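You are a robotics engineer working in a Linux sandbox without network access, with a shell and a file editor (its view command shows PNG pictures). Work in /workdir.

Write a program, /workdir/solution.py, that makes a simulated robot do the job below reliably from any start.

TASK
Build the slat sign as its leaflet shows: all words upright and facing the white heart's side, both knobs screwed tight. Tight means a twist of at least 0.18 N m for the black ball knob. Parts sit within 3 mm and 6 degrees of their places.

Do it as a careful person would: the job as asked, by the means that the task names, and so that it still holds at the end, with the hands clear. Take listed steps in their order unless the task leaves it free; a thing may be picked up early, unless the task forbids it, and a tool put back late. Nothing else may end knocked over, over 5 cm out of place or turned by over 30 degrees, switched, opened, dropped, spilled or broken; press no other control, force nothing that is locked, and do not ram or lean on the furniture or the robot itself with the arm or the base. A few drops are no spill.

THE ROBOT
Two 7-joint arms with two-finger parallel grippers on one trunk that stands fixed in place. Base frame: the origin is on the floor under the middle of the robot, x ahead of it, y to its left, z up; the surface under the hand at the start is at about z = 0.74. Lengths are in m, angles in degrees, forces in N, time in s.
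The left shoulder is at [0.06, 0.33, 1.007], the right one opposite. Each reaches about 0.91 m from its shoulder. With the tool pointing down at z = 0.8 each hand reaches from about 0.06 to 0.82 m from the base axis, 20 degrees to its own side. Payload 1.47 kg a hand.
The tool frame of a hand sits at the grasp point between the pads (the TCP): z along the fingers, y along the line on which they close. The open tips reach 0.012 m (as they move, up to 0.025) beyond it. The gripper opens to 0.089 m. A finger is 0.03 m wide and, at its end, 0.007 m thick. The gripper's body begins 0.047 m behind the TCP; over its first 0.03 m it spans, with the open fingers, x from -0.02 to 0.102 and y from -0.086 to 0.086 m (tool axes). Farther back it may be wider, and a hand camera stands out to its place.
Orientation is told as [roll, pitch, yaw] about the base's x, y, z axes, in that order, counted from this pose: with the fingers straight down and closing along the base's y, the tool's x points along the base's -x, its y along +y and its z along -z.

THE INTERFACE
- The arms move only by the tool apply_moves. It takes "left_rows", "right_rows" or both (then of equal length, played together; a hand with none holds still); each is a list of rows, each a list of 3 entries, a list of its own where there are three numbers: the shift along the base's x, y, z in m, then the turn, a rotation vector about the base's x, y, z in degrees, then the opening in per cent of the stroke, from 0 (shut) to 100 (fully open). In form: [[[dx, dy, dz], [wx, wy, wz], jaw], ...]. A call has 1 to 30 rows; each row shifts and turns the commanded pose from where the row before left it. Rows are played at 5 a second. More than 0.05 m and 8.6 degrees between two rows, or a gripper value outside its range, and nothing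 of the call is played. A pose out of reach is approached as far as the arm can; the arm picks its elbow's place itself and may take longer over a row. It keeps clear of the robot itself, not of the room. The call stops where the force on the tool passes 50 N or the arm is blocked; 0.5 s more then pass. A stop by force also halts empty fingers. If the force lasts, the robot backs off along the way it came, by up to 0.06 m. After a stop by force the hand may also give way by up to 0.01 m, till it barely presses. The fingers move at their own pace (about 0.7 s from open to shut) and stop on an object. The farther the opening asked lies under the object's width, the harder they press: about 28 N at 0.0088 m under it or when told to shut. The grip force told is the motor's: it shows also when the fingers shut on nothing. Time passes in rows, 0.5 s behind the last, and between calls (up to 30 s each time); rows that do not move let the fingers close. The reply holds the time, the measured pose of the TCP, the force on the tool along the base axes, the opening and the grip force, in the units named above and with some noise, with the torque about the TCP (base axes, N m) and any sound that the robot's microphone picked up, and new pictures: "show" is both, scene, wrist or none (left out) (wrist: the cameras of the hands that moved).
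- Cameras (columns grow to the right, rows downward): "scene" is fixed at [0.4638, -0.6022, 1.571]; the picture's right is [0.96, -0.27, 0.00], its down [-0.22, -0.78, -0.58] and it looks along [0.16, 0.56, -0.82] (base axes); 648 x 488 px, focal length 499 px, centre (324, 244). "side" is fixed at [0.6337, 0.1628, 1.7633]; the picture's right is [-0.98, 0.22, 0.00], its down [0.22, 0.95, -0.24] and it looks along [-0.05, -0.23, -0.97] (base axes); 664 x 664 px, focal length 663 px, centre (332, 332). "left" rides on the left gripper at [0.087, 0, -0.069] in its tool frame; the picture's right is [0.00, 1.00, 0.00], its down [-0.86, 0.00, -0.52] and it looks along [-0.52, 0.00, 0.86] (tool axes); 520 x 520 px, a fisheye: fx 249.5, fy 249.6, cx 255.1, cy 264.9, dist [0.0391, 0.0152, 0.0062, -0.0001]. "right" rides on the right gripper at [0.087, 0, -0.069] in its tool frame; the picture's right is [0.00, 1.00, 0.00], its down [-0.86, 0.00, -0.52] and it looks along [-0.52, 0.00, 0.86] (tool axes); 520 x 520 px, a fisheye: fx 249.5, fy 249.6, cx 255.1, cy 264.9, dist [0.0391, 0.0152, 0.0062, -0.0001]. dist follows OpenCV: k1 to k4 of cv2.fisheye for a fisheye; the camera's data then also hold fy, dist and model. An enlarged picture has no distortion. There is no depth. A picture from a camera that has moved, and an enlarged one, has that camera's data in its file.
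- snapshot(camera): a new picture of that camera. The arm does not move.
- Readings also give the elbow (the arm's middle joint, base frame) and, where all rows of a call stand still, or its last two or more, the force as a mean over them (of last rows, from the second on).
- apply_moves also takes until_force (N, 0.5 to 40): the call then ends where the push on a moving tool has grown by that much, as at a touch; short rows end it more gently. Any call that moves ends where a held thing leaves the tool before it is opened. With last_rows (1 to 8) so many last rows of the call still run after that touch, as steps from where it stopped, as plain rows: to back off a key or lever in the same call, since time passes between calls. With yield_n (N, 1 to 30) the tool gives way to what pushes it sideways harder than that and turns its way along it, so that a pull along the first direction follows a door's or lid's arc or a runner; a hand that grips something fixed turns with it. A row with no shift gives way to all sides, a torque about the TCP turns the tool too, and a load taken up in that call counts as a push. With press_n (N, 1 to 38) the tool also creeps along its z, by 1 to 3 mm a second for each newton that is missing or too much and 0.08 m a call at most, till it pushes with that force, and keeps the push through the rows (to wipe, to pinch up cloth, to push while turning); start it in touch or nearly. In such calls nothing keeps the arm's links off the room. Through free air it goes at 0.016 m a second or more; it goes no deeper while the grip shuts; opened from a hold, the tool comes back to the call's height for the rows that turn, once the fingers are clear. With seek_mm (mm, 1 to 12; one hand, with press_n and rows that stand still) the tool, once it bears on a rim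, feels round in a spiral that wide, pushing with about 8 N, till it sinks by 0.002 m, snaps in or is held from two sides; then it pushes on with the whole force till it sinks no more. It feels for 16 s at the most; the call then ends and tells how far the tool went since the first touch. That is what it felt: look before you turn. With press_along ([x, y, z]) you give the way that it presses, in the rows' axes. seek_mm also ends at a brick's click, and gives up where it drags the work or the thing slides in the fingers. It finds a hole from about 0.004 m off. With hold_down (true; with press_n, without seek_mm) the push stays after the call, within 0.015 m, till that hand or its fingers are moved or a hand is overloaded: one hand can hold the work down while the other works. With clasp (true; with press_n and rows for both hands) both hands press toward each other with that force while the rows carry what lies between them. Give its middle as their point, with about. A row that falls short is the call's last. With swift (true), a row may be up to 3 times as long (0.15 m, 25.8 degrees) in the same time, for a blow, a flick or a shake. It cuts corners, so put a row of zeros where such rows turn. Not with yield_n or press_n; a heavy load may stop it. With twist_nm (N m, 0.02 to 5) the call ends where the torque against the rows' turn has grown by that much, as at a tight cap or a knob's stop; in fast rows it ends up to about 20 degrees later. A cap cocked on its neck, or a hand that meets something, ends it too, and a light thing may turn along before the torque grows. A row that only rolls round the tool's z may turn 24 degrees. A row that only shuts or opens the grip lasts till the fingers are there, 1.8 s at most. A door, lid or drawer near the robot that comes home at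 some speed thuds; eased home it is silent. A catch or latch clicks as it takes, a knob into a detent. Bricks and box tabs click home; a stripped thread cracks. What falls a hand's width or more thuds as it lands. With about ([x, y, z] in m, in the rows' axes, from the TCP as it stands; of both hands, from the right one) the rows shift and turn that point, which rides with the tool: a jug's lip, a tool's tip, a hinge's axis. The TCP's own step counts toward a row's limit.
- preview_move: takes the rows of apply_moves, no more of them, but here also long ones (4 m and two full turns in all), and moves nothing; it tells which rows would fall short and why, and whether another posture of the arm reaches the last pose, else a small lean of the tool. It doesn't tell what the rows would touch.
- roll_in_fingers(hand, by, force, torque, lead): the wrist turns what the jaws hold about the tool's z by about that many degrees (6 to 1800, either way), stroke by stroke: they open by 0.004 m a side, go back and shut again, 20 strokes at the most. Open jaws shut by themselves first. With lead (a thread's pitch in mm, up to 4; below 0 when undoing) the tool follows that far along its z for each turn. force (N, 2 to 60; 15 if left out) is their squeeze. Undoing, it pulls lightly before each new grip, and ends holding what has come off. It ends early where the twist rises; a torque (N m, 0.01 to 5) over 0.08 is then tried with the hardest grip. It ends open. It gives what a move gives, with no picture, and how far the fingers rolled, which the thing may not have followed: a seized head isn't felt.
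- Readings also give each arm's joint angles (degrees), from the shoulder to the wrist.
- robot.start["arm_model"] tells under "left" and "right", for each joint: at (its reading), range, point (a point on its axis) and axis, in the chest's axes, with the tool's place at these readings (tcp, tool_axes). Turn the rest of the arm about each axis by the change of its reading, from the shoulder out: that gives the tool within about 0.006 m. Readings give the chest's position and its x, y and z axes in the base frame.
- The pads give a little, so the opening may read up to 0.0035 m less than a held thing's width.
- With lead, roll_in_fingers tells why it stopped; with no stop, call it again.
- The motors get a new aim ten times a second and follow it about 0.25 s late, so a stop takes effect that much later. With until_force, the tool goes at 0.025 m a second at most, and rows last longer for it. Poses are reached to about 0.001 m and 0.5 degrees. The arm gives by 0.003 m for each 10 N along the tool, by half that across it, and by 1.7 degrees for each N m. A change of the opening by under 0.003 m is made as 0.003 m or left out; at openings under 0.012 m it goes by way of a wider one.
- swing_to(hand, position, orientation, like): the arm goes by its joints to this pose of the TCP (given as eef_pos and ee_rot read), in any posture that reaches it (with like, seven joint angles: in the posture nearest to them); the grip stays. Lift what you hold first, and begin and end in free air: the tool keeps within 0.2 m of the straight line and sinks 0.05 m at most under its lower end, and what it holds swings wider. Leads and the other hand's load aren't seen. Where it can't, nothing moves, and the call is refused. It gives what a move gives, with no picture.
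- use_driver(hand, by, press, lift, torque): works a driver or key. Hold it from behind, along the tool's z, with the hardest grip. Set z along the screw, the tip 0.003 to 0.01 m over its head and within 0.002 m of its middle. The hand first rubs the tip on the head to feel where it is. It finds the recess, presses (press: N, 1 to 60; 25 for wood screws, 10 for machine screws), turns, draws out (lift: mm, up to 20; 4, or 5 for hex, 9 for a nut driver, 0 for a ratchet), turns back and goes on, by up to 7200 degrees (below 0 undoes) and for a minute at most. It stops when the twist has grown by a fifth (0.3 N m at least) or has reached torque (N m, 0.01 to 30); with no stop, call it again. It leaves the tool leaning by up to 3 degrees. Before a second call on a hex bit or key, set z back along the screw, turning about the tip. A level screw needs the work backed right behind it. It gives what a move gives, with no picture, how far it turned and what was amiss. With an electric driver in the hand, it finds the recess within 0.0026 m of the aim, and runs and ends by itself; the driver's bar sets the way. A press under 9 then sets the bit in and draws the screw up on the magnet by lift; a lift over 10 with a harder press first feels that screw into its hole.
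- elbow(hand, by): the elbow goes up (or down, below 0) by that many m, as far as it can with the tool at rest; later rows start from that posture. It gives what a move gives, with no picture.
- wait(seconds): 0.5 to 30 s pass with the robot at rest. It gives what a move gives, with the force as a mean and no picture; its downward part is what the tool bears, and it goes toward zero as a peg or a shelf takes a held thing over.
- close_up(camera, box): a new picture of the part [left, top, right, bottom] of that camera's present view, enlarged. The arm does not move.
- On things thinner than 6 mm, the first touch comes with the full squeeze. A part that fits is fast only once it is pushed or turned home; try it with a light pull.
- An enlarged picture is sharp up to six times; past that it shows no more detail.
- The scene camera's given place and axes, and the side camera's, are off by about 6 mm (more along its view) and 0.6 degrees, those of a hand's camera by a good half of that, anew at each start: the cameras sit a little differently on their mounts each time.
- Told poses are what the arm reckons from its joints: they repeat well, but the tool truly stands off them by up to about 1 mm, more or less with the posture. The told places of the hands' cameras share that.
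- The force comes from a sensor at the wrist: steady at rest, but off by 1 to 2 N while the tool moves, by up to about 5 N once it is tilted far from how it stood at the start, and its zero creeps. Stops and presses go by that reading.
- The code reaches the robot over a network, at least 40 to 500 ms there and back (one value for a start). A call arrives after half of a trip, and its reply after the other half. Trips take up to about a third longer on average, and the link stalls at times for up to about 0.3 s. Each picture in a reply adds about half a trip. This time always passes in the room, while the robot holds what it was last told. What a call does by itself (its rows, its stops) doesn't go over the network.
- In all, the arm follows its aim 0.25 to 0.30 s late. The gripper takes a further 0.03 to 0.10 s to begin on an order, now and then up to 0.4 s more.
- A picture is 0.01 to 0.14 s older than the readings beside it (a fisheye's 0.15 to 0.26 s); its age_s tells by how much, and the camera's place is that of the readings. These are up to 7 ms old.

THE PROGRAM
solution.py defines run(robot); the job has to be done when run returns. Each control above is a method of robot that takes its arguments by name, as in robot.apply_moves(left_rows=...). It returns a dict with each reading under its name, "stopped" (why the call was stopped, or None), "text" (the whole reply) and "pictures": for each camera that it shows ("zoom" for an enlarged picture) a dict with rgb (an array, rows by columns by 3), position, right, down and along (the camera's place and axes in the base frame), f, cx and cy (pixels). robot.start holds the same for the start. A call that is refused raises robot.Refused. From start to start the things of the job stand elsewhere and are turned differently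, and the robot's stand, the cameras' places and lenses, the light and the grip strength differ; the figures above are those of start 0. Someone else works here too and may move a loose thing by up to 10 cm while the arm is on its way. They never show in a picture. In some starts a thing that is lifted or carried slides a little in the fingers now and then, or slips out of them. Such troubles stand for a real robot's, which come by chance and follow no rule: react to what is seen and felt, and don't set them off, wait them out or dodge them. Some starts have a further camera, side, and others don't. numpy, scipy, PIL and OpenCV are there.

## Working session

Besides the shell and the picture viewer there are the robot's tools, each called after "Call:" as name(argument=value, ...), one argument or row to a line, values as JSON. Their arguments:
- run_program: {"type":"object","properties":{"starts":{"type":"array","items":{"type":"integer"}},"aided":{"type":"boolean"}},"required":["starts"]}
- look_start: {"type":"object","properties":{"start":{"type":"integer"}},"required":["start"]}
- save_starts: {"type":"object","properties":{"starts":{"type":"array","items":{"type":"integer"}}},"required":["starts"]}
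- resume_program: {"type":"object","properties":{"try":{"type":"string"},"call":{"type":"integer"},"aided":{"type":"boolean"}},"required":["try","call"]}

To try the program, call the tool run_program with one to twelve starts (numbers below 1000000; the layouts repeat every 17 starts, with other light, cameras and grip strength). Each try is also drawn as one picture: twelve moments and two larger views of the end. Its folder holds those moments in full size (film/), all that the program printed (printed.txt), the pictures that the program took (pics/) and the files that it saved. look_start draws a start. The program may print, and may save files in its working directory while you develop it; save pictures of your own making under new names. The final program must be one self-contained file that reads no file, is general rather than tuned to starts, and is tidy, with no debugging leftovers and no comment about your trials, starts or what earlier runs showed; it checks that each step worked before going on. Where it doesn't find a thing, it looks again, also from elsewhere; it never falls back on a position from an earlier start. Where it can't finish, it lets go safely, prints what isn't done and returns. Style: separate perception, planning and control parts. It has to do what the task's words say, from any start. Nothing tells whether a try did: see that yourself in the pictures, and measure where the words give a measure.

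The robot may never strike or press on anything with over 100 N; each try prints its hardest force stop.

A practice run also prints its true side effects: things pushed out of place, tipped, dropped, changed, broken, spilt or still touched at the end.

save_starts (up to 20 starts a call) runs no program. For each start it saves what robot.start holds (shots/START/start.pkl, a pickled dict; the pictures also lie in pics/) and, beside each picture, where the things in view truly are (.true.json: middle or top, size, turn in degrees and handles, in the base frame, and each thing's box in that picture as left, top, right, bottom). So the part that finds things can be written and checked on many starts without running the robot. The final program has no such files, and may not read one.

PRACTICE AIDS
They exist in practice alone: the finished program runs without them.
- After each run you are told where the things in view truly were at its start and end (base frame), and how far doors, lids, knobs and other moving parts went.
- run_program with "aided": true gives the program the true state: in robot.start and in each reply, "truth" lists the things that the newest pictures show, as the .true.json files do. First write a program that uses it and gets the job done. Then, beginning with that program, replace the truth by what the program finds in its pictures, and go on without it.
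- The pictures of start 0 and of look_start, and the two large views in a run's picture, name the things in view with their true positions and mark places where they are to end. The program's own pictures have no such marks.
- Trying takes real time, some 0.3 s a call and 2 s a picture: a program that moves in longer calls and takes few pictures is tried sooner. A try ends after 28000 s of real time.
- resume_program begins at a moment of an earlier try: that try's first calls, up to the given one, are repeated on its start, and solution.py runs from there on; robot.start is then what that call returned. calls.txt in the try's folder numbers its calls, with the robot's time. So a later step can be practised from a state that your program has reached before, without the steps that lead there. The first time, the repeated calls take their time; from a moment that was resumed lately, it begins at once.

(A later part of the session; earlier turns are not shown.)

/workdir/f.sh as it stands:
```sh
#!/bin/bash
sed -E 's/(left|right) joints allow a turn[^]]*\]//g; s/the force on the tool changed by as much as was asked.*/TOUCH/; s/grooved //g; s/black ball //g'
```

Call:
run_program(
  starts=[3,4,5,6,7,8,9,10,11,13,15,16],
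  aided=true,
)

```text
start 3: the program ran to its end; ended at 1359 s after 491 calls; force stops 0; side effects: none; picture: runs/013_start3/film.png
truly, at the start (base frame, m): sign foot middle [0.627, -0.061, 0.771], turned -99.0 degrees; grooved post middle [0.667, -0.261, 0.826], turned -175.0 degrees; grooved post middle [0.678, -0.214, 0.826], turned 178.0 degrees; brown slat middle [0.495, 0.359, 0.765], turned -83.0 degrees; green slat middle [0.317, 0.107, 0.747], turned 107.0 degrees; white slat middle [0.41, 0.275, 0.765], turned -90.0 degrees; black slat middle [0.629, 0.329, 0.765], turned 110.0 degrees; top rail middle [0.4, -0.16, 0.756], turned -88.0 degrees; black ball knob middle [0.508, -0.329, 0.755], turned 162.0 degrees; black ball knob middle [0.569, -0.302, 0.764], turned 96.0 degrees; blue project board middle [0.515, 0.03, 0.749], turned -90.0 degrees
truly, at the end (base frame, m): sign foot middle [0.607, -0.04, 0.771], turned -99.0 degrees; grooved post middle [0.592, -0.134, 0.848], turned 78.0 degrees; grooved post middle [0.622, 0.053, 0.848], turned -102.0 degrees; brown slat middle [0.607, -0.04, 0.787], turned -99.0 degrees; green slat middle [0.606, -0.04, 0.819], turned -99.0 degrees; white slat middle [0.606, -0.04, 0.851], turned -99.0 degrees; black slat middle [0.606, -0.04, 0.883], turned -99.0 degrees; top rail middle [0.606, -0.04, 0.907], turned -99.0 degrees; black ball knob middle [0.622, 0.053, 0.929], turned -42.0 degrees; black ball knob middle [0.592, -0.134, 0.929], turned 156.0 degrees

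start 4: the program ran to its end; ended at 1451 s after 506 calls; force stops 0; side effects: none; picture: runs/013_start4/film.png
truly, at the start (base frame, m): sign foot middle [0.505, -0.093, 0.771], turned 9.0 degrees; grooved post middle [0.637, -0.331, 0.826], turned -116.0 degrees; grooved post middle [0.524, -0.548, 0.753], turned 177.0 degrees; brown slat middle [0.471, 0.141, 0.765], turned -91.0 degrees; green slat middle [0.655, -0.028, 0.765], turned 87.0 degrees; white slat middle [0.392, 0.207, 0.765], turned -116.0 degrees; black slat middle [0.533, 0.094, 0.765], turned -99.0 degrees; top rail middle [0.395, -0.292, 0.756], turned -89.0 degrees; black ball knob middle [0.534, -0.408, 0.764], turned -97.0 degrees; black ball knob middle [0.331, -0.067, 0.76], turned -152.0 degrees; blue project board middle [0.513, -0.104, 0.749], turned -91.0 degrees; slat sign leaflet middle [0.857, -0.167, 0.873], turned -106.0 degrees
truly, at the end (base frame, m): sign foot middle [0.505, -0.092, 0.771], turned 8.0 degrees; grooved post middle [0.598, -0.079, 0.848], turned -174.0 degrees; grooved post middle [0.411, -0.106, 0.848], turned 5.0 degrees; brown slat middle [0.505, -0.092, 0.787], turned 9.0 degrees; green slat middle [0.505, -0.093, 0.819], turned 9.0 degrees; white slat middle [0.505, -0.093, 0.851], turned 9.0 degrees; black slat middle [0.505, -0.093, 0.883], turned 9.0 degrees; top rail middle [0.505, -0.092, 0.907], turned 9.0 degrees; black ball knob middle [0.598, -0.079, 0.929], turned -93.0 degrees; black ball knob middle [0.411, -0.106, 0.929], turned 13.0 degrees

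start 5: the program ran to its end; ended at 1170 s after 483 calls; force stops 0; side effects: none; picture: runs/013_start5/film.png
truly, at the start (base frame, m): sign foot middle [0.502, -0.068, 0.771], turned 110.0 degrees; grooved post middle [0.554, -0.343, 0.826], turned -167.0 degrees; grooved post middle [0.437, -0.339, 0.826], turned -23.0 degrees; brown slat middle [0.539, 0.171, 0.765], turned 83.0 degrees; green slat middle [0.261, 0.231, 0.765], turned 68.0 degrees; white slat middle [0.372, 0.258, 0.765], turned 87.0 degrees; black slat middle [0.429, 0.166, 0.765], turned -91.0 degrees; top rail middle [0.293, -0.267, 0.756], turned -89.0 degrees; black ball knob middle [0.219, -0.306, 0.754], turned 90.0 degrees; black ball knob middle [0.56, -0.256, 0.764], turned 125.0 degrees; blue project board middle [0.411, -0.079, 0.749], turned -91.0 degrees; slat sign leaflet middle [0.719, -0.057, 0.873], turned -86.0 degrees
truly, at the end (base frame, m): sign foot middle [0.502, -0.069, 0.771], turned 110.0 degrees; grooved post middle [0.47, 0.021, 0.848], turned -73.0 degrees; grooved post middle [0.534, -0.158, 0.848], turned 106.0 degrees; brown slat middle [0.502, -0.069, 0.787], turned 110.0 degrees; green slat middle [0.502, -0.069, 0.819], turned 110.0 degrees; white slat middle [0.502, -0.069, 0.851], turned 110.0 degrees; black slat middle [0.502, -0.068, 0.883], turned 110.0 degrees; top rail middle [0.502, -0.068, 0.907], turned -70.0 degrees; black ball knob middle [0.534, -0.158, 0.929], turned -9.0 degrees; black ball knob middle [0.47, 0.021, 0.929], turned -58.0 degrees; tea towel middle [0.558, 0.493, 0.757], its own corners [[0.684, 0.495, 0.742], [0.588, 0.503, 0.741], [0.435, 0.425, 0.741], [0.507, 0.535, 0.755]], 19% lying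 open

start 6: the program ran to its end; ended at 1298 s after 551 calls; force stops 0; side effects: none; picture: runs/013_start6/film.png
truly, at the start (base frame, m): sign foot middle [0.483, -0.01, 0.771], turned -89.0 degrees; grooved post middle [0.584, -0.376, 0.817], turned 114.0 degrees; grooved post middle [0.694, -0.266, 0.798], turned -88.0 degrees; brown slat middle [0.601, 0.111, 0.765], turned -73.0 degrees; green slat middle [0.562, 0.266, 0.765], turned -168.0 degrees; white slat middle [0.343, 0.267, 0.765], turned -24.0 degrees; black slat middle [0.417, 0.153, 0.765], turned -174.0 degrees; top rail middle [0.349, -0.201, 0.756], turned -87.0 degrees; black ball knob middle [0.411, 0.073, 0.764], turned 172.0 degrees; black ball knob middle [0.575, -0.221, 0.764], turned -80.0 degrees; blue project board middle [0.463, -0.01, 0.749], turned -89.0 degrees; slat sign leaflet middle [0.788, -0.1, 0.873], turned -87.0 degrees
truly, at the end (base frame, m): sign foot middle [0.484, -0.01, 0.771], turned -90.0 degrees; grooved post middle [0.484, -0.105, 0.848], turned 87.0 degrees; grooved post middle [0.484, 0.085, 0.848], turned -94.0 degrees; brown slat middle [0.484, -0.01, 0.787], turned -90.0 degrees; green slat middle [0.484, -0.01, 0.819], turned -90.0 degrees; white slat middle [0.484, -0.01, 0.851], turned -90.0 degrees; black slat middle [0.484, -0.01, 0.883], turned -90.0 degrees; top rail middle [0.484, -0.011, 0.907], turned -90.0 degrees; black ball knob middle [0.485, 0.085, 0.929], turned 31.0 degrees; black ball knob middle [0.484, -0.105, 0.929], turned 80.0 degrees; tea towel middle [0.608, 0.543, 0.757], its own corners [[0.734, 0.545, 0.742], [0.639, 0.553, 0.741], [0.485, 0.475, 0.741], [0.557, 0.584, 0.755]], 19% lying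 open

start 7: the program ran to its end; ended at 1306 s after 543 calls; force stops 0; side effects: none; picture: runs/013_start7/film.png
truly, at the start (base frame, m): sign foot middle [0.537, 0.036, 0.771], turned -90.0 degrees; grooved post middle [0.405, -0.397, 0.756], turned -104.0 degrees; grooved post middle [0.613, -0.3, 0.826], turned -14.0 degrees; brown slat middle [0.527, 0.315, 0.765], turned -142.0 degrees; green slat middle [0.677, 0.331, 0.765], turned 100.0 degrees; white slat middle [0.358, 0.343, 0.765], turned 81.0 degrees; black slat middle [0.647, 0.119, 0.765], turned 83.0 degrees; top rail middle [0.403, -0.155, 0.756], turned -88.0 degrees; black ball knob middle [0.37, 0.134, 0.764], turned -34.0 degrees; black ball knob middle [0.522, -0.321, 0.755], turned -130.0 degrees; blue project board middle [0.517, 0.035, 0.749], turned -90.0 degrees
truly, at the end (base frame, m): sign foot middle [0.536, 0.036, 0.771], turned -90.0 degrees; grooved post middle [0.536, -0.059, 0.848], turned 87.0 degrees; grooved post middle [0.537, 0.131, 0.848], turned -93.0 degrees; brown slat middle [0.537, 0.036, 0.787], turned -90.0 degrees; green slat middle [0.537, 0.036, 0.819], turned -90.0 degrees; white slat middle [0.536, 0.036, 0.851], turned -90.0 degrees; black slat middle [0.536, 0.036, 0.883], turned -90.0 degrees; top rail middle [0.536, 0.035, 0.907], turned -90.0 degrees; black ball knob middle [0.536, -0.059, 0.929], turned -57.0 degrees; black ball knob middle [0.537, 0.131, 0.929], turned -150.0 degrees

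start 8: the program ran to its end; ended at 1393 s after 545 calls; force stops 0; side effects: none; picture: runs/013_start8/film.png
truly, at the start (base frame, m): sign foot middle [0.383, -0.108, 0.771], turned 95.0 degrees; grooved post middle [0.559, -0.295, 0.826], turned -43.0 degrees; grooved post middle [0.463, -0.315, 0.826], turned -19.0 degrees; brown slat middle [0.294, 0.194, 0.765], turned -137.0 degrees; green slat middle [0.553, 0.017, 0.765], turned 68.0 degrees; white slat middle [0.258, 0.028, 0.765], turned -73.0 degrees; black slat middle [0.43, 0.175, 0.765], turned -90.0 degrees; top rail middle [0.3, -0.26, 0.756], turned -88.0 degrees; black ball knob middle [0.526, -0.44, 0.754], turned -139.0 degrees; black ball knob middle [0.465, -0.436, 0.755], turned 10.0 degrees; blue project board middle [0.415, -0.07, 0.749], turned -90.0 degrees; slat sign leaflet middle [0.732, -0.142, 0.873], turned -92.0 degrees
truly, at the end (base frame, m): sign foot middle [0.381, -0.107, 0.771], turned 94.0 degrees; grooved post middle [0.375, -0.012, 0.848], turned -89.0 degrees; grooved post middle [0.388, -0.201, 0.848], turned 92.0 degrees; brown slat middle [0.381, -0.107, 0.787], turned 95.0 degrees; green slat middle [0.381, -0.107, 0.819], turned 95.0 degrees; white slat middle [0.381, -0.107, 0.851], turned 95.0 degrees; black slat middle [0.381, -0.107, 0.883], turned 95.0 degrees; top rail middle [0.382, -0.107, 0.907], turned -86.0 degrees; black ball knob middle [0.375, -0.012, 0.929], turned 166.0 degrees; black ball knob middle [0.388, -0.201, 0.929], turned 8.0 degrees; tea towel middle [0.558, 0.493, 0.757], its own corners [[0.684, 0.495, 0.742], [0.588, 0.503, 0.741], [0.435, 0.425, 0.741], [0.507, 0.535, 0.755]], 19% lying open

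start 9: the program ran to its end; ended at 1109 s after 421 calls; force stops 0; side effects: none; picture: runs/013_start9/film.png
truly, at the start (base frame, m): sign foot middle [0.544, 0.001, 0.771], turned 108.0 degrees; grooved post middle [0.624, -0.286, 0.826], turned -141.0 degrees; grooved post middle [0.564, -0.348, 0.826], turned 13.0 degrees; brown slat middle [0.424, 0.228, 0.765], turned -89.0 degrees; green slat middle [0.556, 0.327, 0.765], turned 119.0 degrees; white slat middle [0.341, 0.267, 0.765], turned -46.0 degrees; black slat middle [0.329, 0.084, 0.765], turned -42.0 degrees; top rail middle [0.359, -0.208, 0.756], turned -87.0 degrees; black ball knob middle [0.562, -0.274, 0.764], turned 28.0 degrees; black ball knob middle [0.579, -0.188, 0.764], turned -70.0 degrees; blue project board middle [0.472, -0.017, 0.749], turned -89.0 degrees; slat sign leaflet middle [0.798, 0.052, 0.873], turned -96.0 degrees
truly, at the end (base frame, m): sign foot middle [0.543, 0.0, 0.771], turned 108.0 degrees; grooved post middle [0.515, 0.09, 0.848], turned -75.0 degrees; grooved post middle [0.572, -0.091, 0.848], turned 104.0 degrees; brown slat middle [0.543, -0.001, 0.787], turned 108.0 degrees; green slat middle [0.543, -0.001, 0.819], turned 108.0 degrees; white slat middle [0.543, 0.0, 0.851], turned 108.0 degrees; black slat middle [0.543, 0.0, 0.883], turned 108.0 degrees; top rail middle [0.543, 0.0, 0.907], turned -72.0 degrees; black ball knob middle [0.515, 0.09, 0.929], turned 22.0 degrees; black ball knob middle [0.572, -0.091, 0.929], turned 105.0 degrees; tea towel middle [0.608, 0.543, 0.757], its own corners [[0.734, 0.545, 0.742], [0.638, 0.553, 0.741], [0.485, 0.475, 0.741], [0.557, 0.585, 0.755]], 19% lying open

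start 10: the program ran to its end; ended at 1266 s after 454 calls; force stops 0; side effects: none; picture: runs/013_start10/film.png
truly, at the start (base frame, m): sign foot middle [0.56, -0.004, 0.771], turned 77.0 degrees; grooved post middle [0.556, -0.237, 0.826], turned 101.0 degrees; grooved post middle [0.409, -0.481, 0.756], turned -108.0 degrees; brown slat middle [0.397, 0.256, 0.765], turned 113.0 degrees; green slat middle [0.572, 0.256, 0.765], turned 107.0 degrees; white slat middle [0.325, 0.055, 0.765], turned -140.0 degrees; black slat middle [0.48, 0.225, 0.765], turned -90.0 degrees; top rail middle [0.35, -0.21, 0.756], turned -88.0 degrees; black ball knob middle [0.492, -0.348, 0.764], turned -87.0 degrees; black ball knob middle [0.573, -0.3, 0.764], turned -125.0 degrees; blue project board middle [0.465, -0.02, 0.749], turned -90.0 degrees
truly, at the end (base frame, m): sign foot middle [0.562, -0.008, 0.771], turned 75.0 degrees; grooved post middle [0.586, 0.083, 0.848], turned -108.0 degrees; grooved post middle [0.537, -0.1, 0.848], turned 72.0 degrees; brown slat middle [0.562, -0.008, 0.787], turned 75.0 degrees; green slat middle [0.561, -0.008, 0.819], turned 75.0 degrees; white slat middle [0.561, -0.008, 0.851], turned 75.0 degrees; black slat middle [0.561, -0.008, 0.883], turned 75.0 degrees; top rail middle [0.561, -0.009, 0.907], turned -105.0 degrees; black ball knob middle [0.536, -0.1, 0.929], turned -121.0 degrees; black ball knob middle [0.586, 0.083, 0.929], turned 28.0 degrees; tea towel middle [0.608, 0.543, 0.757], its own corners [[0.734, 0.545, 0.742], [0.638, 0.553, 0.741], [0.485, 0.475, 0.741], [0.557, 0.585, 0.755]], 19% lying open

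start 11: the program ran to its end; ended at 1239 s after 535 calls; force stops 0; side effects: none; picture: runs/013_start11/film.png
truly, at the start (base frame, m): sign foot middle [0.37, 0.092, 0.771], turned -156.0 degrees; grooved post middle [0.517, -0.211, 0.826], turned -16.0 degrees; grooved post middle [0.449, -0.304, 0.826], turned -136.0 degrees; brown slat middle [0.255, 0.311, 0.765], turned -116.0 degrees; green slat middle [0.578, 0.162, 0.765], turned -92.0 degrees; white slat middle [0.341, 0.343, 0.765], turned 97.0 degrees; black slat middle [0.482, 0.36, 0.765], turned 67.0 degrees; top rail middle [0.29, -0.156, 0.756], turned -90.0 degrees; black ball knob middle [0.359, -0.182, 0.764], turned -81.0 degrees; black ball knob middle [0.438, -0.244, 0.764], turned 69.0 degrees; blue project board middle [0.41, 0.031, 0.749], turned -92.0 degrees; slat sign leaflet middle [0.741, 0.115, 0.873], turned -94.0 degrees
truly, at the end (base frame, m): sign foot middle [0.37, 0.093, 0.771], turned -156.0 degrees; grooved post middle [0.283, 0.054, 0.848], turned 21.0 degrees; grooved post middle [0.457, 0.131, 0.848], turned -159.0 degrees; brown slat middle [0.37, 0.092, 0.787], turned -156.0 degrees; green slat middle [0.37, 0.093, 0.819], turned -156.0 degrees; white slat middle [0.37, 0.093, 0.851], turned -156.0 degrees; black slat middle [0.37, 0.093, 0.883], turned -156.0 degrees; top rail middle [0.369, 0.093, 0.907], turned 24.0 degrees; black ball knob middle [0.457, 0.131, 0.929], turned -76.0 degrees; black ball knob middle [0.283, 0.054, 0.929], turned -26.0 degrees; tea towel middle [0.558, 0.593, 0.757], its own corners [[0.684, 0.595, 0.742], [0.588, 0.603, 0.741], [0.435, 0.525, 0.741], [0.507, 0.635, 0.755]], 19% lying open

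start 13: the program ran to its end; ended at 2171 s after 893 calls; force stops 0; side effects: none; picture: runs/013_start13/film.png
truly, at the start (base frame, m): sign foot middle [0.628, -0.072, 0.771], turned -16.0 degrees; grooved post middle [0.598, 0.062, 0.826], turned -54.0 degrees; grooved post middle [0.543, -0.344, 0.826], turned 159.0 degrees; brown slat middle [0.55, 0.123, 0.765], turned 95.0 degrees; green slat middle [0.716, 0.139, 0.765], turned 106.0 degrees; white slat middle [0.488, 0.301, 0.765], turned -85.0 degrees; black slat middle [0.369, 0.269, 0.748], turned -70.0 degrees; top rail middle [0.45, -0.21, 0.756], turned -88.0 degrees; black ball knob middle [0.63, -0.207, 0.764], turned 73.0 degrees; black ball knob middle [0.628, -0.28, 0.764], turned 177.0 degrees; blue project board middle [0.565, -0.02, 0.749], turned -90.0 degrees
truly, at the end (base frame, m): sign foot middle [0.568, -0.05, 0.771], turned -16.0 degrees; grooved post middle [0.477, -0.024, 0.848], turned -20.0 degrees; grooved post middle [0.659, -0.077, 0.848], turned 161.0 degrees; brown slat middle [0.568, -0.05, 0.787], turned -16.0 degrees; green slat middle [0.568, -0.05, 0.819], turned -16.0 degrees; white slat middle [0.568, -0.05, 0.851], turned -16.0 degrees; black slat middle [0.568, -0.05, 0.883], turned -16.0 degrees; top rail middle [0.568, -0.05, 0.907], turned -16.0 degrees; black ball knob middle [0.477, -0.024, 0.929], turned 40.0 degrees; black ball knob middle [0.659, -0.077, 0.929], turned 138.0 degrees

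start 15: the program ran to its end; ended at 1637 s after 645 calls; force stops 0; side effects: none; picture: runs/013_start15/film.png
truly, at the start (base frame, m): sign foot middle [0.608, -0.1, 0.771], turned 92.0 degrees; grooved post middle [0.596, -0.429, 0.826], turned 124.0 degrees; grooved post middle [0.601, -0.318, 0.826], turned -169.0 degrees; brown slat middle [0.623, 0.17, 0.765], turned 42.0 degrees; green slat middle [0.54, 0.125, 0.765], turned -90.0 degrees; white slat middle [0.343, -0.023, 0.765], turned 122.0 degrees; black slat middle [0.459, 0.195, 0.765], turned -85.0 degrees; top rail middle [0.35, -0.31, 0.756], turned -88.0 degrees; black ball knob middle [0.284, -0.259, 0.76], turned 116.0 degrees; black ball knob middle [0.473, -0.456, 0.764], turned 114.0 degrees; blue project board middle [0.465, -0.12, 0.749], turned -90.0 degrees
truly, at the end (base frame, m): sign foot middle [0.55, -0.108, 0.771], turned 94.0 degrees; grooved post middle [0.542, -0.013, 0.848], turned -89.0 degrees; grooved post middle [0.557, -0.202, 0.848], turned 92.0 degrees; brown slat middle [0.55, -0.108, 0.787], turned 95.0 degrees; green slat middle [0.55, -0.108, 0.819], turned 95.0 degrees; white slat middle [0.55, -0.108, 0.851], turned 95.0 degrees; black slat middle [0.55, -0.108, 0.883], turned 95.0 degrees; top rail middle [0.55, -0.108, 0.907], turned 95.0 degrees; black ball knob middle [0.557, -0.202, 0.929], turned 42.0 degrees; black ball knob middle [0.542, -0.013, 0.929], turned -83.0 degrees; tea towel middle [0.608, 0.443, 0.757], its own corners [[0.734, 0.445, 0.742], [0.638, 0.453, 0.741], [0.485, 0.375, 0.741], [0.557, 0.485, 0.755]], 19% lying open

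start 16: the program ran to its end; ended at 1198 s after 451 calls; force stops 0; side effects: none; picture: runs/013_start16/film.png
truly, at the start (base frame, m): sign foot middle [0.387, -0.107, 0.771], turned 88.0 degrees; grooved post middle [0.534, -0.323, 0.826], turned 2.0 degrees; grooved post middle [0.467, -0.277, 0.826], turned 179.0 degrees; brown slat middle [0.577, 0.06, 0.765], turned 88.0 degrees; green slat middle [0.263, 0.131, 0.765], turned 86.0 degrees; white slat middle [0.302, 0.118, 0.765], turned -89.0 degrees; black slat middle [0.422, 0.121, 0.765], turned -89.0 degrees; top rail middle [0.303, -0.317, 0.756], turned -87.0 degrees; black ball knob middle [0.445, -0.447, 0.764], turned -112.0 degrees; black ball knob middle [0.367, -0.326, 0.764], turned -124.0 degrees; blue project board middle [0.413, -0.125, 0.749], turned -89.0 degrees
truly, at the end (base frame, m): sign foot middle [0.385, -0.106, 0.771], turned 87.0 degrees; grooved post middle [0.381, -0.201, 0.848], turned 85.0 degrees; grooved post middle [0.389, -0.011, 0.848], turned -96.0 degrees; brown slat middle [0.385, -0.106, 0.787], turned 88.0 degrees; green slat middle [0.385, -0.106, 0.819], turned 88.0 degrees; white slat middle [0.385, -0.107, 0.851], turned 88.0 degrees; black slat middle [0.385, -0.107, 0.883], turned 88.0 degrees; top rail middle [0.385, -0.107, 0.907], turned -92.0 degrees; black ball knob middle [0.389, -0.011, 0.929], turned -133.0 degrees; black ball knob middle [0.381, -0.201, 0.929], turned 38.0 degrees; tea towel middle [0.558, 0.443, 0.757], its own corners [[0.684, 0.445, 0.742], [0.588, 0.453, 0.741], [0.435, 0.375, 0.741], [0.507, 0.485, 0.755]], 19% lying open
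```

```bash
cd /workdir; python3 s.py '013*' | cut -c1-260 > o0.txt; wc o0.txt; grep -v ' #[0-9]* [a-z ]* \[' o0.txt | cut -c1-200 | head -120
```

```text
  106  1780 10317 o0.txt
##### 013_start3
10.8 greenslat@383    via green slat right [1. 0. 0.] [0.43 0.06]
   via green slat left [0. 0. 1.] [0.43 0.06]
10.4 whiteslat@591 9.7 blackslat@674 9.8 rail@751 9.5 firstknob@826 -0.9 4.0 secondkno@1082 -1.1 3.8 The sign is built and both knobs are tight.
##### 013_start4
foot@62 firstpost@107    via first post right [0. 0. 1.] [ 0.57 -0.23]
Setback: the fingers didn't get hold of the first post.
firstpost@201    via first post right [0. 0. 1.] [ 0.57 -0.23]
   seated brown slat 30.1 0.1 0.4
   seated brown slat 29.4 0.3 0.39
greenslat@559 10.3 whiteslat@645 9.6 blackslat@734 10.1 rail@822 10.7 firstknob@903 -1.1 3.9 secondkno@1174 -0.6 4.2 The sign is built and both knobs are tight.
##### 013_start5
   seated brown slat 30.1 0.3 0.4
10.0 blackslat@427 10.5 rail@493 9.8 firstknob@553 -0.5 4.7 secondkno@807    via second knob left [-1.  0.  0.] [ 0.33 -0.02]
   via second knob left [-0.3  0.   1. ] [ 0.33 -0.02]
-0.6 4.4 The sign is built and both knobs are tight.
##### 013_start6
foot@42 firstpost@85 10.5 secondpos@151    via second post right [0. 0. 1.] [0.32 0.02]
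Setback: the rail isn't in the fingers as it should be.
rail@643 3.1 -2.1 9.8 firstknob@732 1.9 7.0 secondkno@989    via second knob right [0. 0. 1.] [ 0.32 -0.01]
-0.9 4.2 The sign is built and both knobs are tight.
##### 013_start7
foot@43 firstpost@85    via first post right [0. 0. 1.] [0.4  0.03]
10.2 greenslat@345 10.5 whiteslat@414 4.5 4.6 5.3 4.5 10.7    seated white slat -0.5 0.1 0.56
blackslat@511 9.8 rail@580 10.0 firstknob@642 Setback: the fingers didn't get hold of the first knob.
firstknob@730 0.5 5.7 secondkno@991    via second knob right [0. 0. 1.] [0.38 0.  ]
-0.9 4.3 The sign is built and both knobs are tight.
##### 013_start8
foot@46 firstpost@88    #66 t121 apply r  [ 461.8 -315.2 1008 STOP stopped in row 7 (right hand): the held thing left the tool; the commanded pose is now the measured one 
Setback: the right hand didn't get there: stopped in row 7 (right hand): the held thing left the tool; the commanded pose is now the measured one.
   seated brown slat 31.0 0.1 0.45
greenslat@434 9.8 whiteslat@513 6.1 blackslat@596 10.1 rail@680 10.0 firstknob@755    via first knob right [-1.  0.  0.] [ 0.53 -0.01]
   via first knob left [-0.3  0.   1. ] [ 0.53 -0.01]
-0.1 4.8 secondkno@1136 0.5 5.2 The sign is built and both knobs are tight.
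##### 013_start9
foot@48 firstpost@92 10.8 secondpos@166 10.0 brownslat@235 9.9 greenslat@309 10.3 whiteslat@380 10.3 blackslat@457 9.8 rail@537 9.8 firstknob@608 -0.8 4.3 secondkno@857 -0.3 4.9 The sign is built and 
##### 013_start10
foot@56 firstpost@101    via first post right [0. 0. 1.] [ 0.44 -0.05]
   seated brown slat 29.8 0.0 0.37
greenslat@400 10.3 whiteslat@480 9.9 blackslat@558 9.7 rail@635 -0.4 10.1 firstknob@726 -1.1 3.9 secondkno@996 -0.5 4.6 The sign is built and both knobs are tight.
##### 013_start11
   seated brown slat 30.3 0.1 0.37
   seated brown slat 30.5 0.1 0.38
   seated brown slat 30.7 0.1 0.41
Setback: the brown slat doesn't go all the way down.
10.8    seated white slat -0.4 0.2 0.47
Setback: the first knob isn't where it was.
firstknob@724 -0.4 4.7 secondkno@987 0.3 4.9 The sign is built and both knobs are tight.
##### 013_start13
foot@53 firstpost@143    #90 t187 swing l  [ 498.6   53.2 1107 STOP stopped (left hand): the held thing left the tool; the commanded pose is now the measured one heard: thud
Setback: the left hand didn't get there: stopped (left hand): the held thing left the tool; the commanded pose is now the measured one.
   seated brown slat 29.6 0.0 0.3
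   seated brown slat 29.7 0.0 0.32
   seated brown slat 29.5 0.0 0.32
Setback: the brown slat doesn't go all the way down.
brownslat@586    seated brown slat -1.8 0.1 0.52
-3.7 -3.6 -4.7 -3.5 -4.4 -4.6 -4.3 -3.6 -4.6 -4.0 -4.0 Setback: the white slat doesn't go in.
whiteslat@973 10.3 blackslat@1075 word matches [0.01 0.   0.03 0.  ]
   via black slat left [1. 0. 0.] [0.57 0.07]
   via black slat left [0. 0. 1.] [0.51 0.07]
Setback: swing_to was refused: it found no way there; nothing moved.
blackslat@1251 10.0 rail@1346    #658 t1387 apply r  [ 449.7 -209.7  9 STOP stopped in row 7 (right hand): the held thing left the tool; the commanded pose is now the measured one 
Setback: the right hand didn't get there: stopped in row 7 (right hand): the held thing left the tool; the commanded pose is now the measured one.
Setback: the second knob isn't where it was.
secondkno@1897 -1.0 4.1 The sign is built and both knobs are tight.
##### 013_start15
foot@52    #53 t112 apply r  [609.3 -98.6 902.7] STOP stopped in row 7 (right hand): the held thing left the tool; the commanded pose is now the measured one 
Setback: the right hand didn't get there: stopped in row 7 (right hand): the held thing left the tool; the commanded pose is now the measured one.
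foot@169    #104 t233 apply r  [612.  -99.2 887.1 STOP stopped in row 6 (right hand): the held thing left the tool; the commanded pose is now the measured one 
Setback: the right hand didn't get there: stopped in row 6 (right hand): the held thing left the tool; the commanded pose is now the measured one.
Setback: the right hand met something on its way.
secondpos@570 8.7 brownslat@675 9.9 greenslat@758 9.8 whiteslat@843 9.8 blackslat@914 9.4 rail@997 10.2 firstknob@1069    via first knob left [0. 0. 1.] [ 0.41 -0.06]
-1.6 3.6 secondkno@1383 -1.4 3.7 The sign is built and both knobs are tight.
##### 013_start16
foot@53 firstpost@96 9.9 secondpos@166 2.3 9.5 brownslat@246 word matches [0.35 0.19 0.45 0.02]
   via brown slat left [0. 0. 1.] [ 0.52 -0.06]
10.3 greenslat@370 10.4 whiteslat@447 10.4 blackslat@525 10.4 rail@602 9.7 firstknob@676 -0.4 4.6 secondkno@936 -0.4 4.7 The sign is built and both knobs are tight.
```

```bash
cd /workdir && git init -q 2>/dev/null; git add src trace.py 2>/dev/null; git commit -qm v1 2>/dev/null; cp -r src src_v1; cat > c.sh <<'E'
#!/bin/bash
# c.sh run pattern before after
grep -B$3 -A${4:-0} -m${5:-1} "$2" runs/$1/out.txt | ./f.sh | sed -E "s/\{'until_force': ([0-9.]+)\}/u\1/; s/stopped in row [0-9]+ \([a-z]+ hand\): //; s/ M-?[0-9.]+//; s/,//g" | tr -s ' ' | cut -c1-150; echo
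E
chmod +x c.sh; ./c.sh 013_start4 "didn't get hold" 10; ./c.sh 013_start7 "didn't get hold" 7;  grep -A8 -m1 "== first knob" runs/013_start7/out.txt | grep -v '   #'; ./c.sh 013_start6 "isn't in the fingers" 3; ./c.sh 013_start11 "knob isn't where" 3;  ./c.sh 013_start13 "knob isn't where" 3; ./c.sh 013_start13 "refused" 4;  ./c.sh 013_start15 "met something" 5; grep -A1 "held.*white" runs/013_start{7,8,13}/out.txt | cut -d: -f2- | tr -s ' ' | cut -c1-150
```

```text
 exam #51 first post [ 524.3 -546.9 753.2] y176.7 T90.0 ch 130.1mm 180.0deg o0.69 d0.59 f0.94 | err [0.3 1.1 0.2] yaw 177.0 tilt 90
 via first post right [0. 0. 1.] [ 0.57 -0.23]
 #52 t127 swing r [ 524.2 -537.2 1014.5] [0.0 -34.7 86.7] F[-0.1 -0.6 -0.2] w88.7 
 #53 t131 apply r [ 524.3 -537.2 832.9] [0.0 -34.7 86.7] F[-0.1 -0.3 0.0] w43.9 
 refit #54 first post [ 523.9 -546.2 753.2] y176.8 T90.0 ch 0.8mm 0.1deg o0.93 d0.79 f0.95 | err [-0.1 1.8 0.2] yaw 177.0 tilt 90
 #55 t133 apply r [ 524.2 -537. 823.2] [0.0 -34.7 86.7] F[-0.1 -0.2 0.0] w43.9 
 #56 t136 apply r u6 [ 524.4 -536.8 773.5] [0.1 -34.7 86.7] F[0.0 -0.1 0.4] w43.9 
 #57 t138 apply r [ 524.2 -536.9 773.4] [0.1 -34.7 86.6] F[-0.2 -0.5 0.1] w0.0 
 grip 16.1
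 #58 t140 apply r [ 524.2 -536.9 773.5] [0.1 -34.7 86.6] F[-0.1 -0.3 0.1] w43.6 
Setback: the fingers didn't get hold of the first post.

 #372 t676 apply r [368.8 132.8 841.2] [0.0 0.1 -90.1] F[0.0 -0.1 -0.2] w40.4 
 refit #373 first knob [370.1 133.5 762.6] y0.0 T0.0 ch 1.2mm 0.0deg o0.93 d0.81 f1.00 | err [ 0.1 -0.5 -1.4] yaw -34.0 tilt 0
 #374 t678 apply r [370.2 133.1 830.9] [0.0 0.1 -90.1] F[0.1 0.0 0.0] w40.4 
 #375 t680 apply r u6 [370. 132.9 781. ] [0.0 0.1 -90.1] F[0.0 0.0 0.2] w40.4 
 #376 t682 apply r [370. 132.9 781. ] [0.0 0.1 -90.1] F[-0.1 0.0 0.0] w0.0 
 grip 18.7
 #377 t684 apply r [370. 132.9 781. ] [0.0 0.1 -90.1] F[-0.1 -0.1 0.0] w40.0 
Setback: the fingers didn't get hold of the first knob.

== first knob t 642.7 real 1139
knob variants (0.91, 1) [(0.65, 179), (0.6, 51)]
 #331 t577 apply r [483.8 -9.8 975.7] [0.0 -0.1 -89.7] F[-0.4 -0.2 -1.2] w33.9 
 held #332 rail [483.8 -10.6 954.3] y90.0 T1.7 ch 2.3mm 1.9deg o0.52 d0.34 f0.67 | err [ 0.8 -97.6 -2.7] yaw -90.0 tilt 0
 in hand [-0.1 -0.1 -2.3][ 0.5 -1.8 -0.2] [-20.0 -26.0]
Setback: the rail isn't in the fingers as it should be.

 #391 t674 swing l [ 359.9 -181.5 1010. ] [-0.2 0.1 -179.7] F[0.1 0.2 0.5] w88.9 
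 #392 t678 apply l [ 359.7 -182.1 841.3] [-0.1 0.1 -180.0] F[0.2 0.2 0.3] w39.5 
 refit #393 first knob [ 355.4 -181.5 763.2] y0.0 T0.0 ch 4.1mm 0.0deg o0.27 d0.21 f0.00 | err [-38.6 -66.5 -0.8] yaw -86.0 tilt 0
Setback: the first knob isn't where it was.

 #804 t1836 swing r [ 627.3 -279.1 1009.9] [0.0 0.1 -179.8] F[0.4 -1.1 0.4] w88.8 
 #805 t1841 apply r [ 628.2 -279.8 841.5] [0.0 0.2 -179.8] F[0.4 -0.6 0.3] w40.0 
 refit #806 second knob [ 632.2 -276.4 763.5] y0.0 T0.0 ch 5.2mm 0.0deg o0.20 d0.17 f0.00 | err [-15.8 -77.4 -0.5] yaw 174.0 tilt 0
Setback: the second knob isn't where it was.

 #555 t1166 apply l [582.5 79.4 842.4] [-0.3 -34.9 -150.1] F[-0.1 -0.7 -0.7] w9.2 
 grip 28.0
 #556 t1167 apply l [582.4 78.9 862.9] [-0.3 -34.9 -150.1] F[0.0 -1.0 -1.0] w8.7 
 #557 t1170 apply l [ 555.3 92.7 1079.8] [-0.4 -34.9 -150.0] F[0.1 -0.5 -1.0] w8.7 
Setback: swing_to was refused: it found no way there; nothing moved.

 #231 t491 swing r [ 551.7 -13.4 1107.9] [-0.1 -15.0 92.5] F[-0.2 0.1 0.0] w26.1 
 #232 t494 apply r [551.6 -13.7 939.5] [-0.1 -15.1 92.5] F[-0.3 -0.4 0.0] w26.1 
 held #233 second post [551.5 -11.8 888. ] y-88.9 T4.1 ch 7.1mm 4.4deg o0.74 d0.56 f0.64 | err [ 1.5 0.2 15. ] yaw -88.0 tilt 2
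 in hand [ 4.2 0.3 -5.7][ 0.4 -4.2 -1.3] [-7.0 36.0]
 #234 t496 apply r u6 [552. -14.6 937. ] [0.1 -16.4 92.7] F[-0.1 -0.6 1.1] w26.1 STOP TOUCH
Setback: the right hand met something on its way.

 held #249 white slat [536.1 35.3 939.8] y-89.8 T1.4 ch 1.1mm 1.5deg o0.83 d0.70 f0.87 | err [-0.9 1.3 -2.2] yaw -90.0 tilt 0
runs/013_start7/out.txt- in hand [-0.6 -0.6 -0.7][0.4 1.4 0.1] [40.0, 6.0]
--
 held #294 white slat [ 383.5 -106.7 939.2] y94.9 T4.6 ch 2.7mm 4.5deg o0.82 d0.76 f0.94 | err [ 0.5 2.3 -3.8] yaw 95.0 tilt 0
runs/013_start8/out.txt- in hand [ 1.4 -0.4 -2.3][-4.3 -1.5 -0. ] [38.0, 20.0]
--
 held #361 white slat [572.2 -51.6 940.9] y-15.3 T3.9 ch 4.4mm 4.0deg o0.77 d0.72 f0.90 | err [ 4.2 -0.6 0.9] yaw -16.0 tilt 3
runs/013_start13/out.txt- in hand [ 4.2 -0.8 -1.2][0.4 4. 0.5] [22.0, 21.0]
--
 held #400 white slat [570.1 -48.9 924.2] y-16.0 T1.2 ch 2.7mm 1.7deg o0.80 d0.68 f0.92 | err [ 7.1 -1.9 2.2] yaw -17.0 tilt 1
runs/013_start13/out.txt- in hand [ 2.7 -0.2 0.1][0.3 1.6 0.4] [26.0, 18.0]
--
 held #508 white slat [568.5 -50.2 936.1] y-15.7 T1.2 ch 5.6mm 1.3deg o0.90 d0.86 f0.82 | err [0.5 0.8 0.1] yaw -16.0 tilt 1
runs/013_start13/out.txt- in hand [ 0.6 -0.6 -5.6][-0.2 -1.2 0. ] [49.0, 26.0]
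```

```bash
cd /workdir && ls && wc -l src/* && cat mk.sh ed.py c.sh && cat trace.py 2>/dev/null | head -150
```

```text
__pycache__
c.sh
cal.pkl
cal1.py
chk.py
dev.py
ed.py
f.sh
found.pkl
found0.pkl
found1.pkl
g.py
match.pkl
mk.sh
mont.py
o0.txt
o1.txt
pics
runs
s.py
s.sh
shots
solution.py
src
src_v1
start0
t1.py
t10.py
t11.py
t12.py
t13.py
t14.py
t15.py
t16.py
t17.py
t18.py
t19.py
t2.py
t20.py
t21.py
t22.py
t23.py
t24.py
t3.py
t4.py
t5.py
t6.py
t7.py
t8.py
t9.py
trace.py
v
vf.py
words.pkl
x1.py
x2.py
x3.py
x4.py
x5.py
x6.py
x7.py
xlib.py
   100 src/a_geometry.py
   212 src/b_shapes.py
   209 src/c_camera.py
   133 src/d_fit.py
   166 src/e_find.py
   136 src/e_orient.py
   108 src/f_scene.py
    66 src/g_arm.py
    98 src/h_grasp.py
   253 src/i_plan.py
   124 src/j_rig.py
   175 src/k_skills.py
   200 src/l_job.py
  1980 total
#!/bin/bash
cd /workdir; cat src/*.py trace.py $1 > solution.py; python3 -m py_compile solution.py
def sub(fn,a,b):
    s=open('/workdir/src/'+fn).read()
    if s.count(a)!=1: print('SUB FAILED',fn,repr(a[:60]),s.count(a)); return
    open('/workdir/src/'+fn,'w').write(s.replace(a,b))
def cut(fn,a,b,new):
    s=open('/workdir/src/'+fn).read()
    try: i=s.index(a); j=s.index(b,i) if b else len(s)
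    except ValueError: print('CUT FAILED',fn,a,b); open('/workdir/failed_cut.txt','a').write(new); return
    open('/workdir/src/'+fn,'w').write(s[:i]+new+s[j:])
#!/bin/bash
# c.sh run pattern before after
grep -B$3 -A${4:-0} -m${5:-1} "$2" runs/$1/out.txt | ./f.sh | sed -E "s/\{'until_force': ([0-9.]+)\}/u\1/; s/stopped in row [0-9]+ \([a-z]+ hand\): //; s/ M-?[0-9.]+//; s/,//g" | tr -s ' ' | cut -c1-150; echo
import sys,pickle,time
np.set_printoptions(suppress=True,linewidth=200,legacy='1.25')
TR={'n':0,'truth':None,'t0':time.time()}
def mm(v): return np.round(np.asarray(v)*1000,1)
def pp(P): return f"{mm(P[:3,3])}{rotvec(P).round(1)}"
def trace_call(rig,name,a,r):
    TR['n']+=1; TR['truth']=r.get('truth')
    if name in('snapshot','close_up','preview_move'): return
    hs=[a['hand']] if 'hand' in a else [h for h in HANDS if h+'_rows' in a]
    opt={k:v for k,v in a.items() if k not in('hand','left_rows','right_rows','position','orientation','like')}
    extra=' '.join(l for l in r['text'].split('\n') if not l.startswith(('left','right','chest','time','truth','stopped')))[:300]
    for h in hs:
        print(f"   #{TR['n']} t{r['time']:.0f} {name[:5]} {h[0]} {opt or ''} {mm(r[h+'_eef_pos'])} {r[h+'_ee_rot']} F{r[h+'_wrist_force']} M{r[h+'_moment'][2]} w{r[h+'_grip_width']*1000:.1f} {('STOP '+str(r['stopped'])) if r['stopped'] else ''} {extra}")
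def trace_view(rig,hand,view,picture):
    p={k:v for k,v in picture.items() if k!='rgb'}; c=rig.calibration[hand]
    p.update(jpg=cv2.imencode('.png',view.rgb)[1],cam=hand,cal=(c.mount,c.shift,c.offset,c.gains),opening=view.opening,arm=view.arm_points,n=TR['n'],truth=TR['truth'])
    view.n=TR['n']
    with open('views.pkl','ab') as f: pickle.dump(p,f)
def trace_fit(what,part,fit):
    if fit.pose is None: print(' ',what,part.name,'NONE'); return
    c=apply(fit.pose,(part.shape.corners.min(0)+part.shape.corners.max(0))/2)
    key=part.name if part.shape is SLAT else part.shape.kind
    T=[t for t in TR['truth'] or [] if key in t['name']]; e=''
    if T:
        t=min(T,key=lambda t:np.linalg.norm(t['centre']-c)); e=f"| err {mm(c-t['centre'])} yaw {t['yaw']} tilt {t['tilt']}"
    ch='' if part.pose is None else 'ch %.1fmm %.1fdeg'%tuple(np.multiply(pose_gap(part.pose,fit.pose),(1000,1)))
    print(f"  {what} #{TR['n']} {part.name} {mm(c)} y{heading(fit.pose[:3,0]):.1f} T{angle_between(fit.pose[:3,2],EZ):.1f} {ch} o{fit.outline:.2f} d{fit.detail:.2f} f{fit.fill:.2f} {e}")
    if TR['n']:
        with open('fits.pkl','ab') as f: pickle.dump((TR['n'],what,part.name,part.pose,fit.pose),f)
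```

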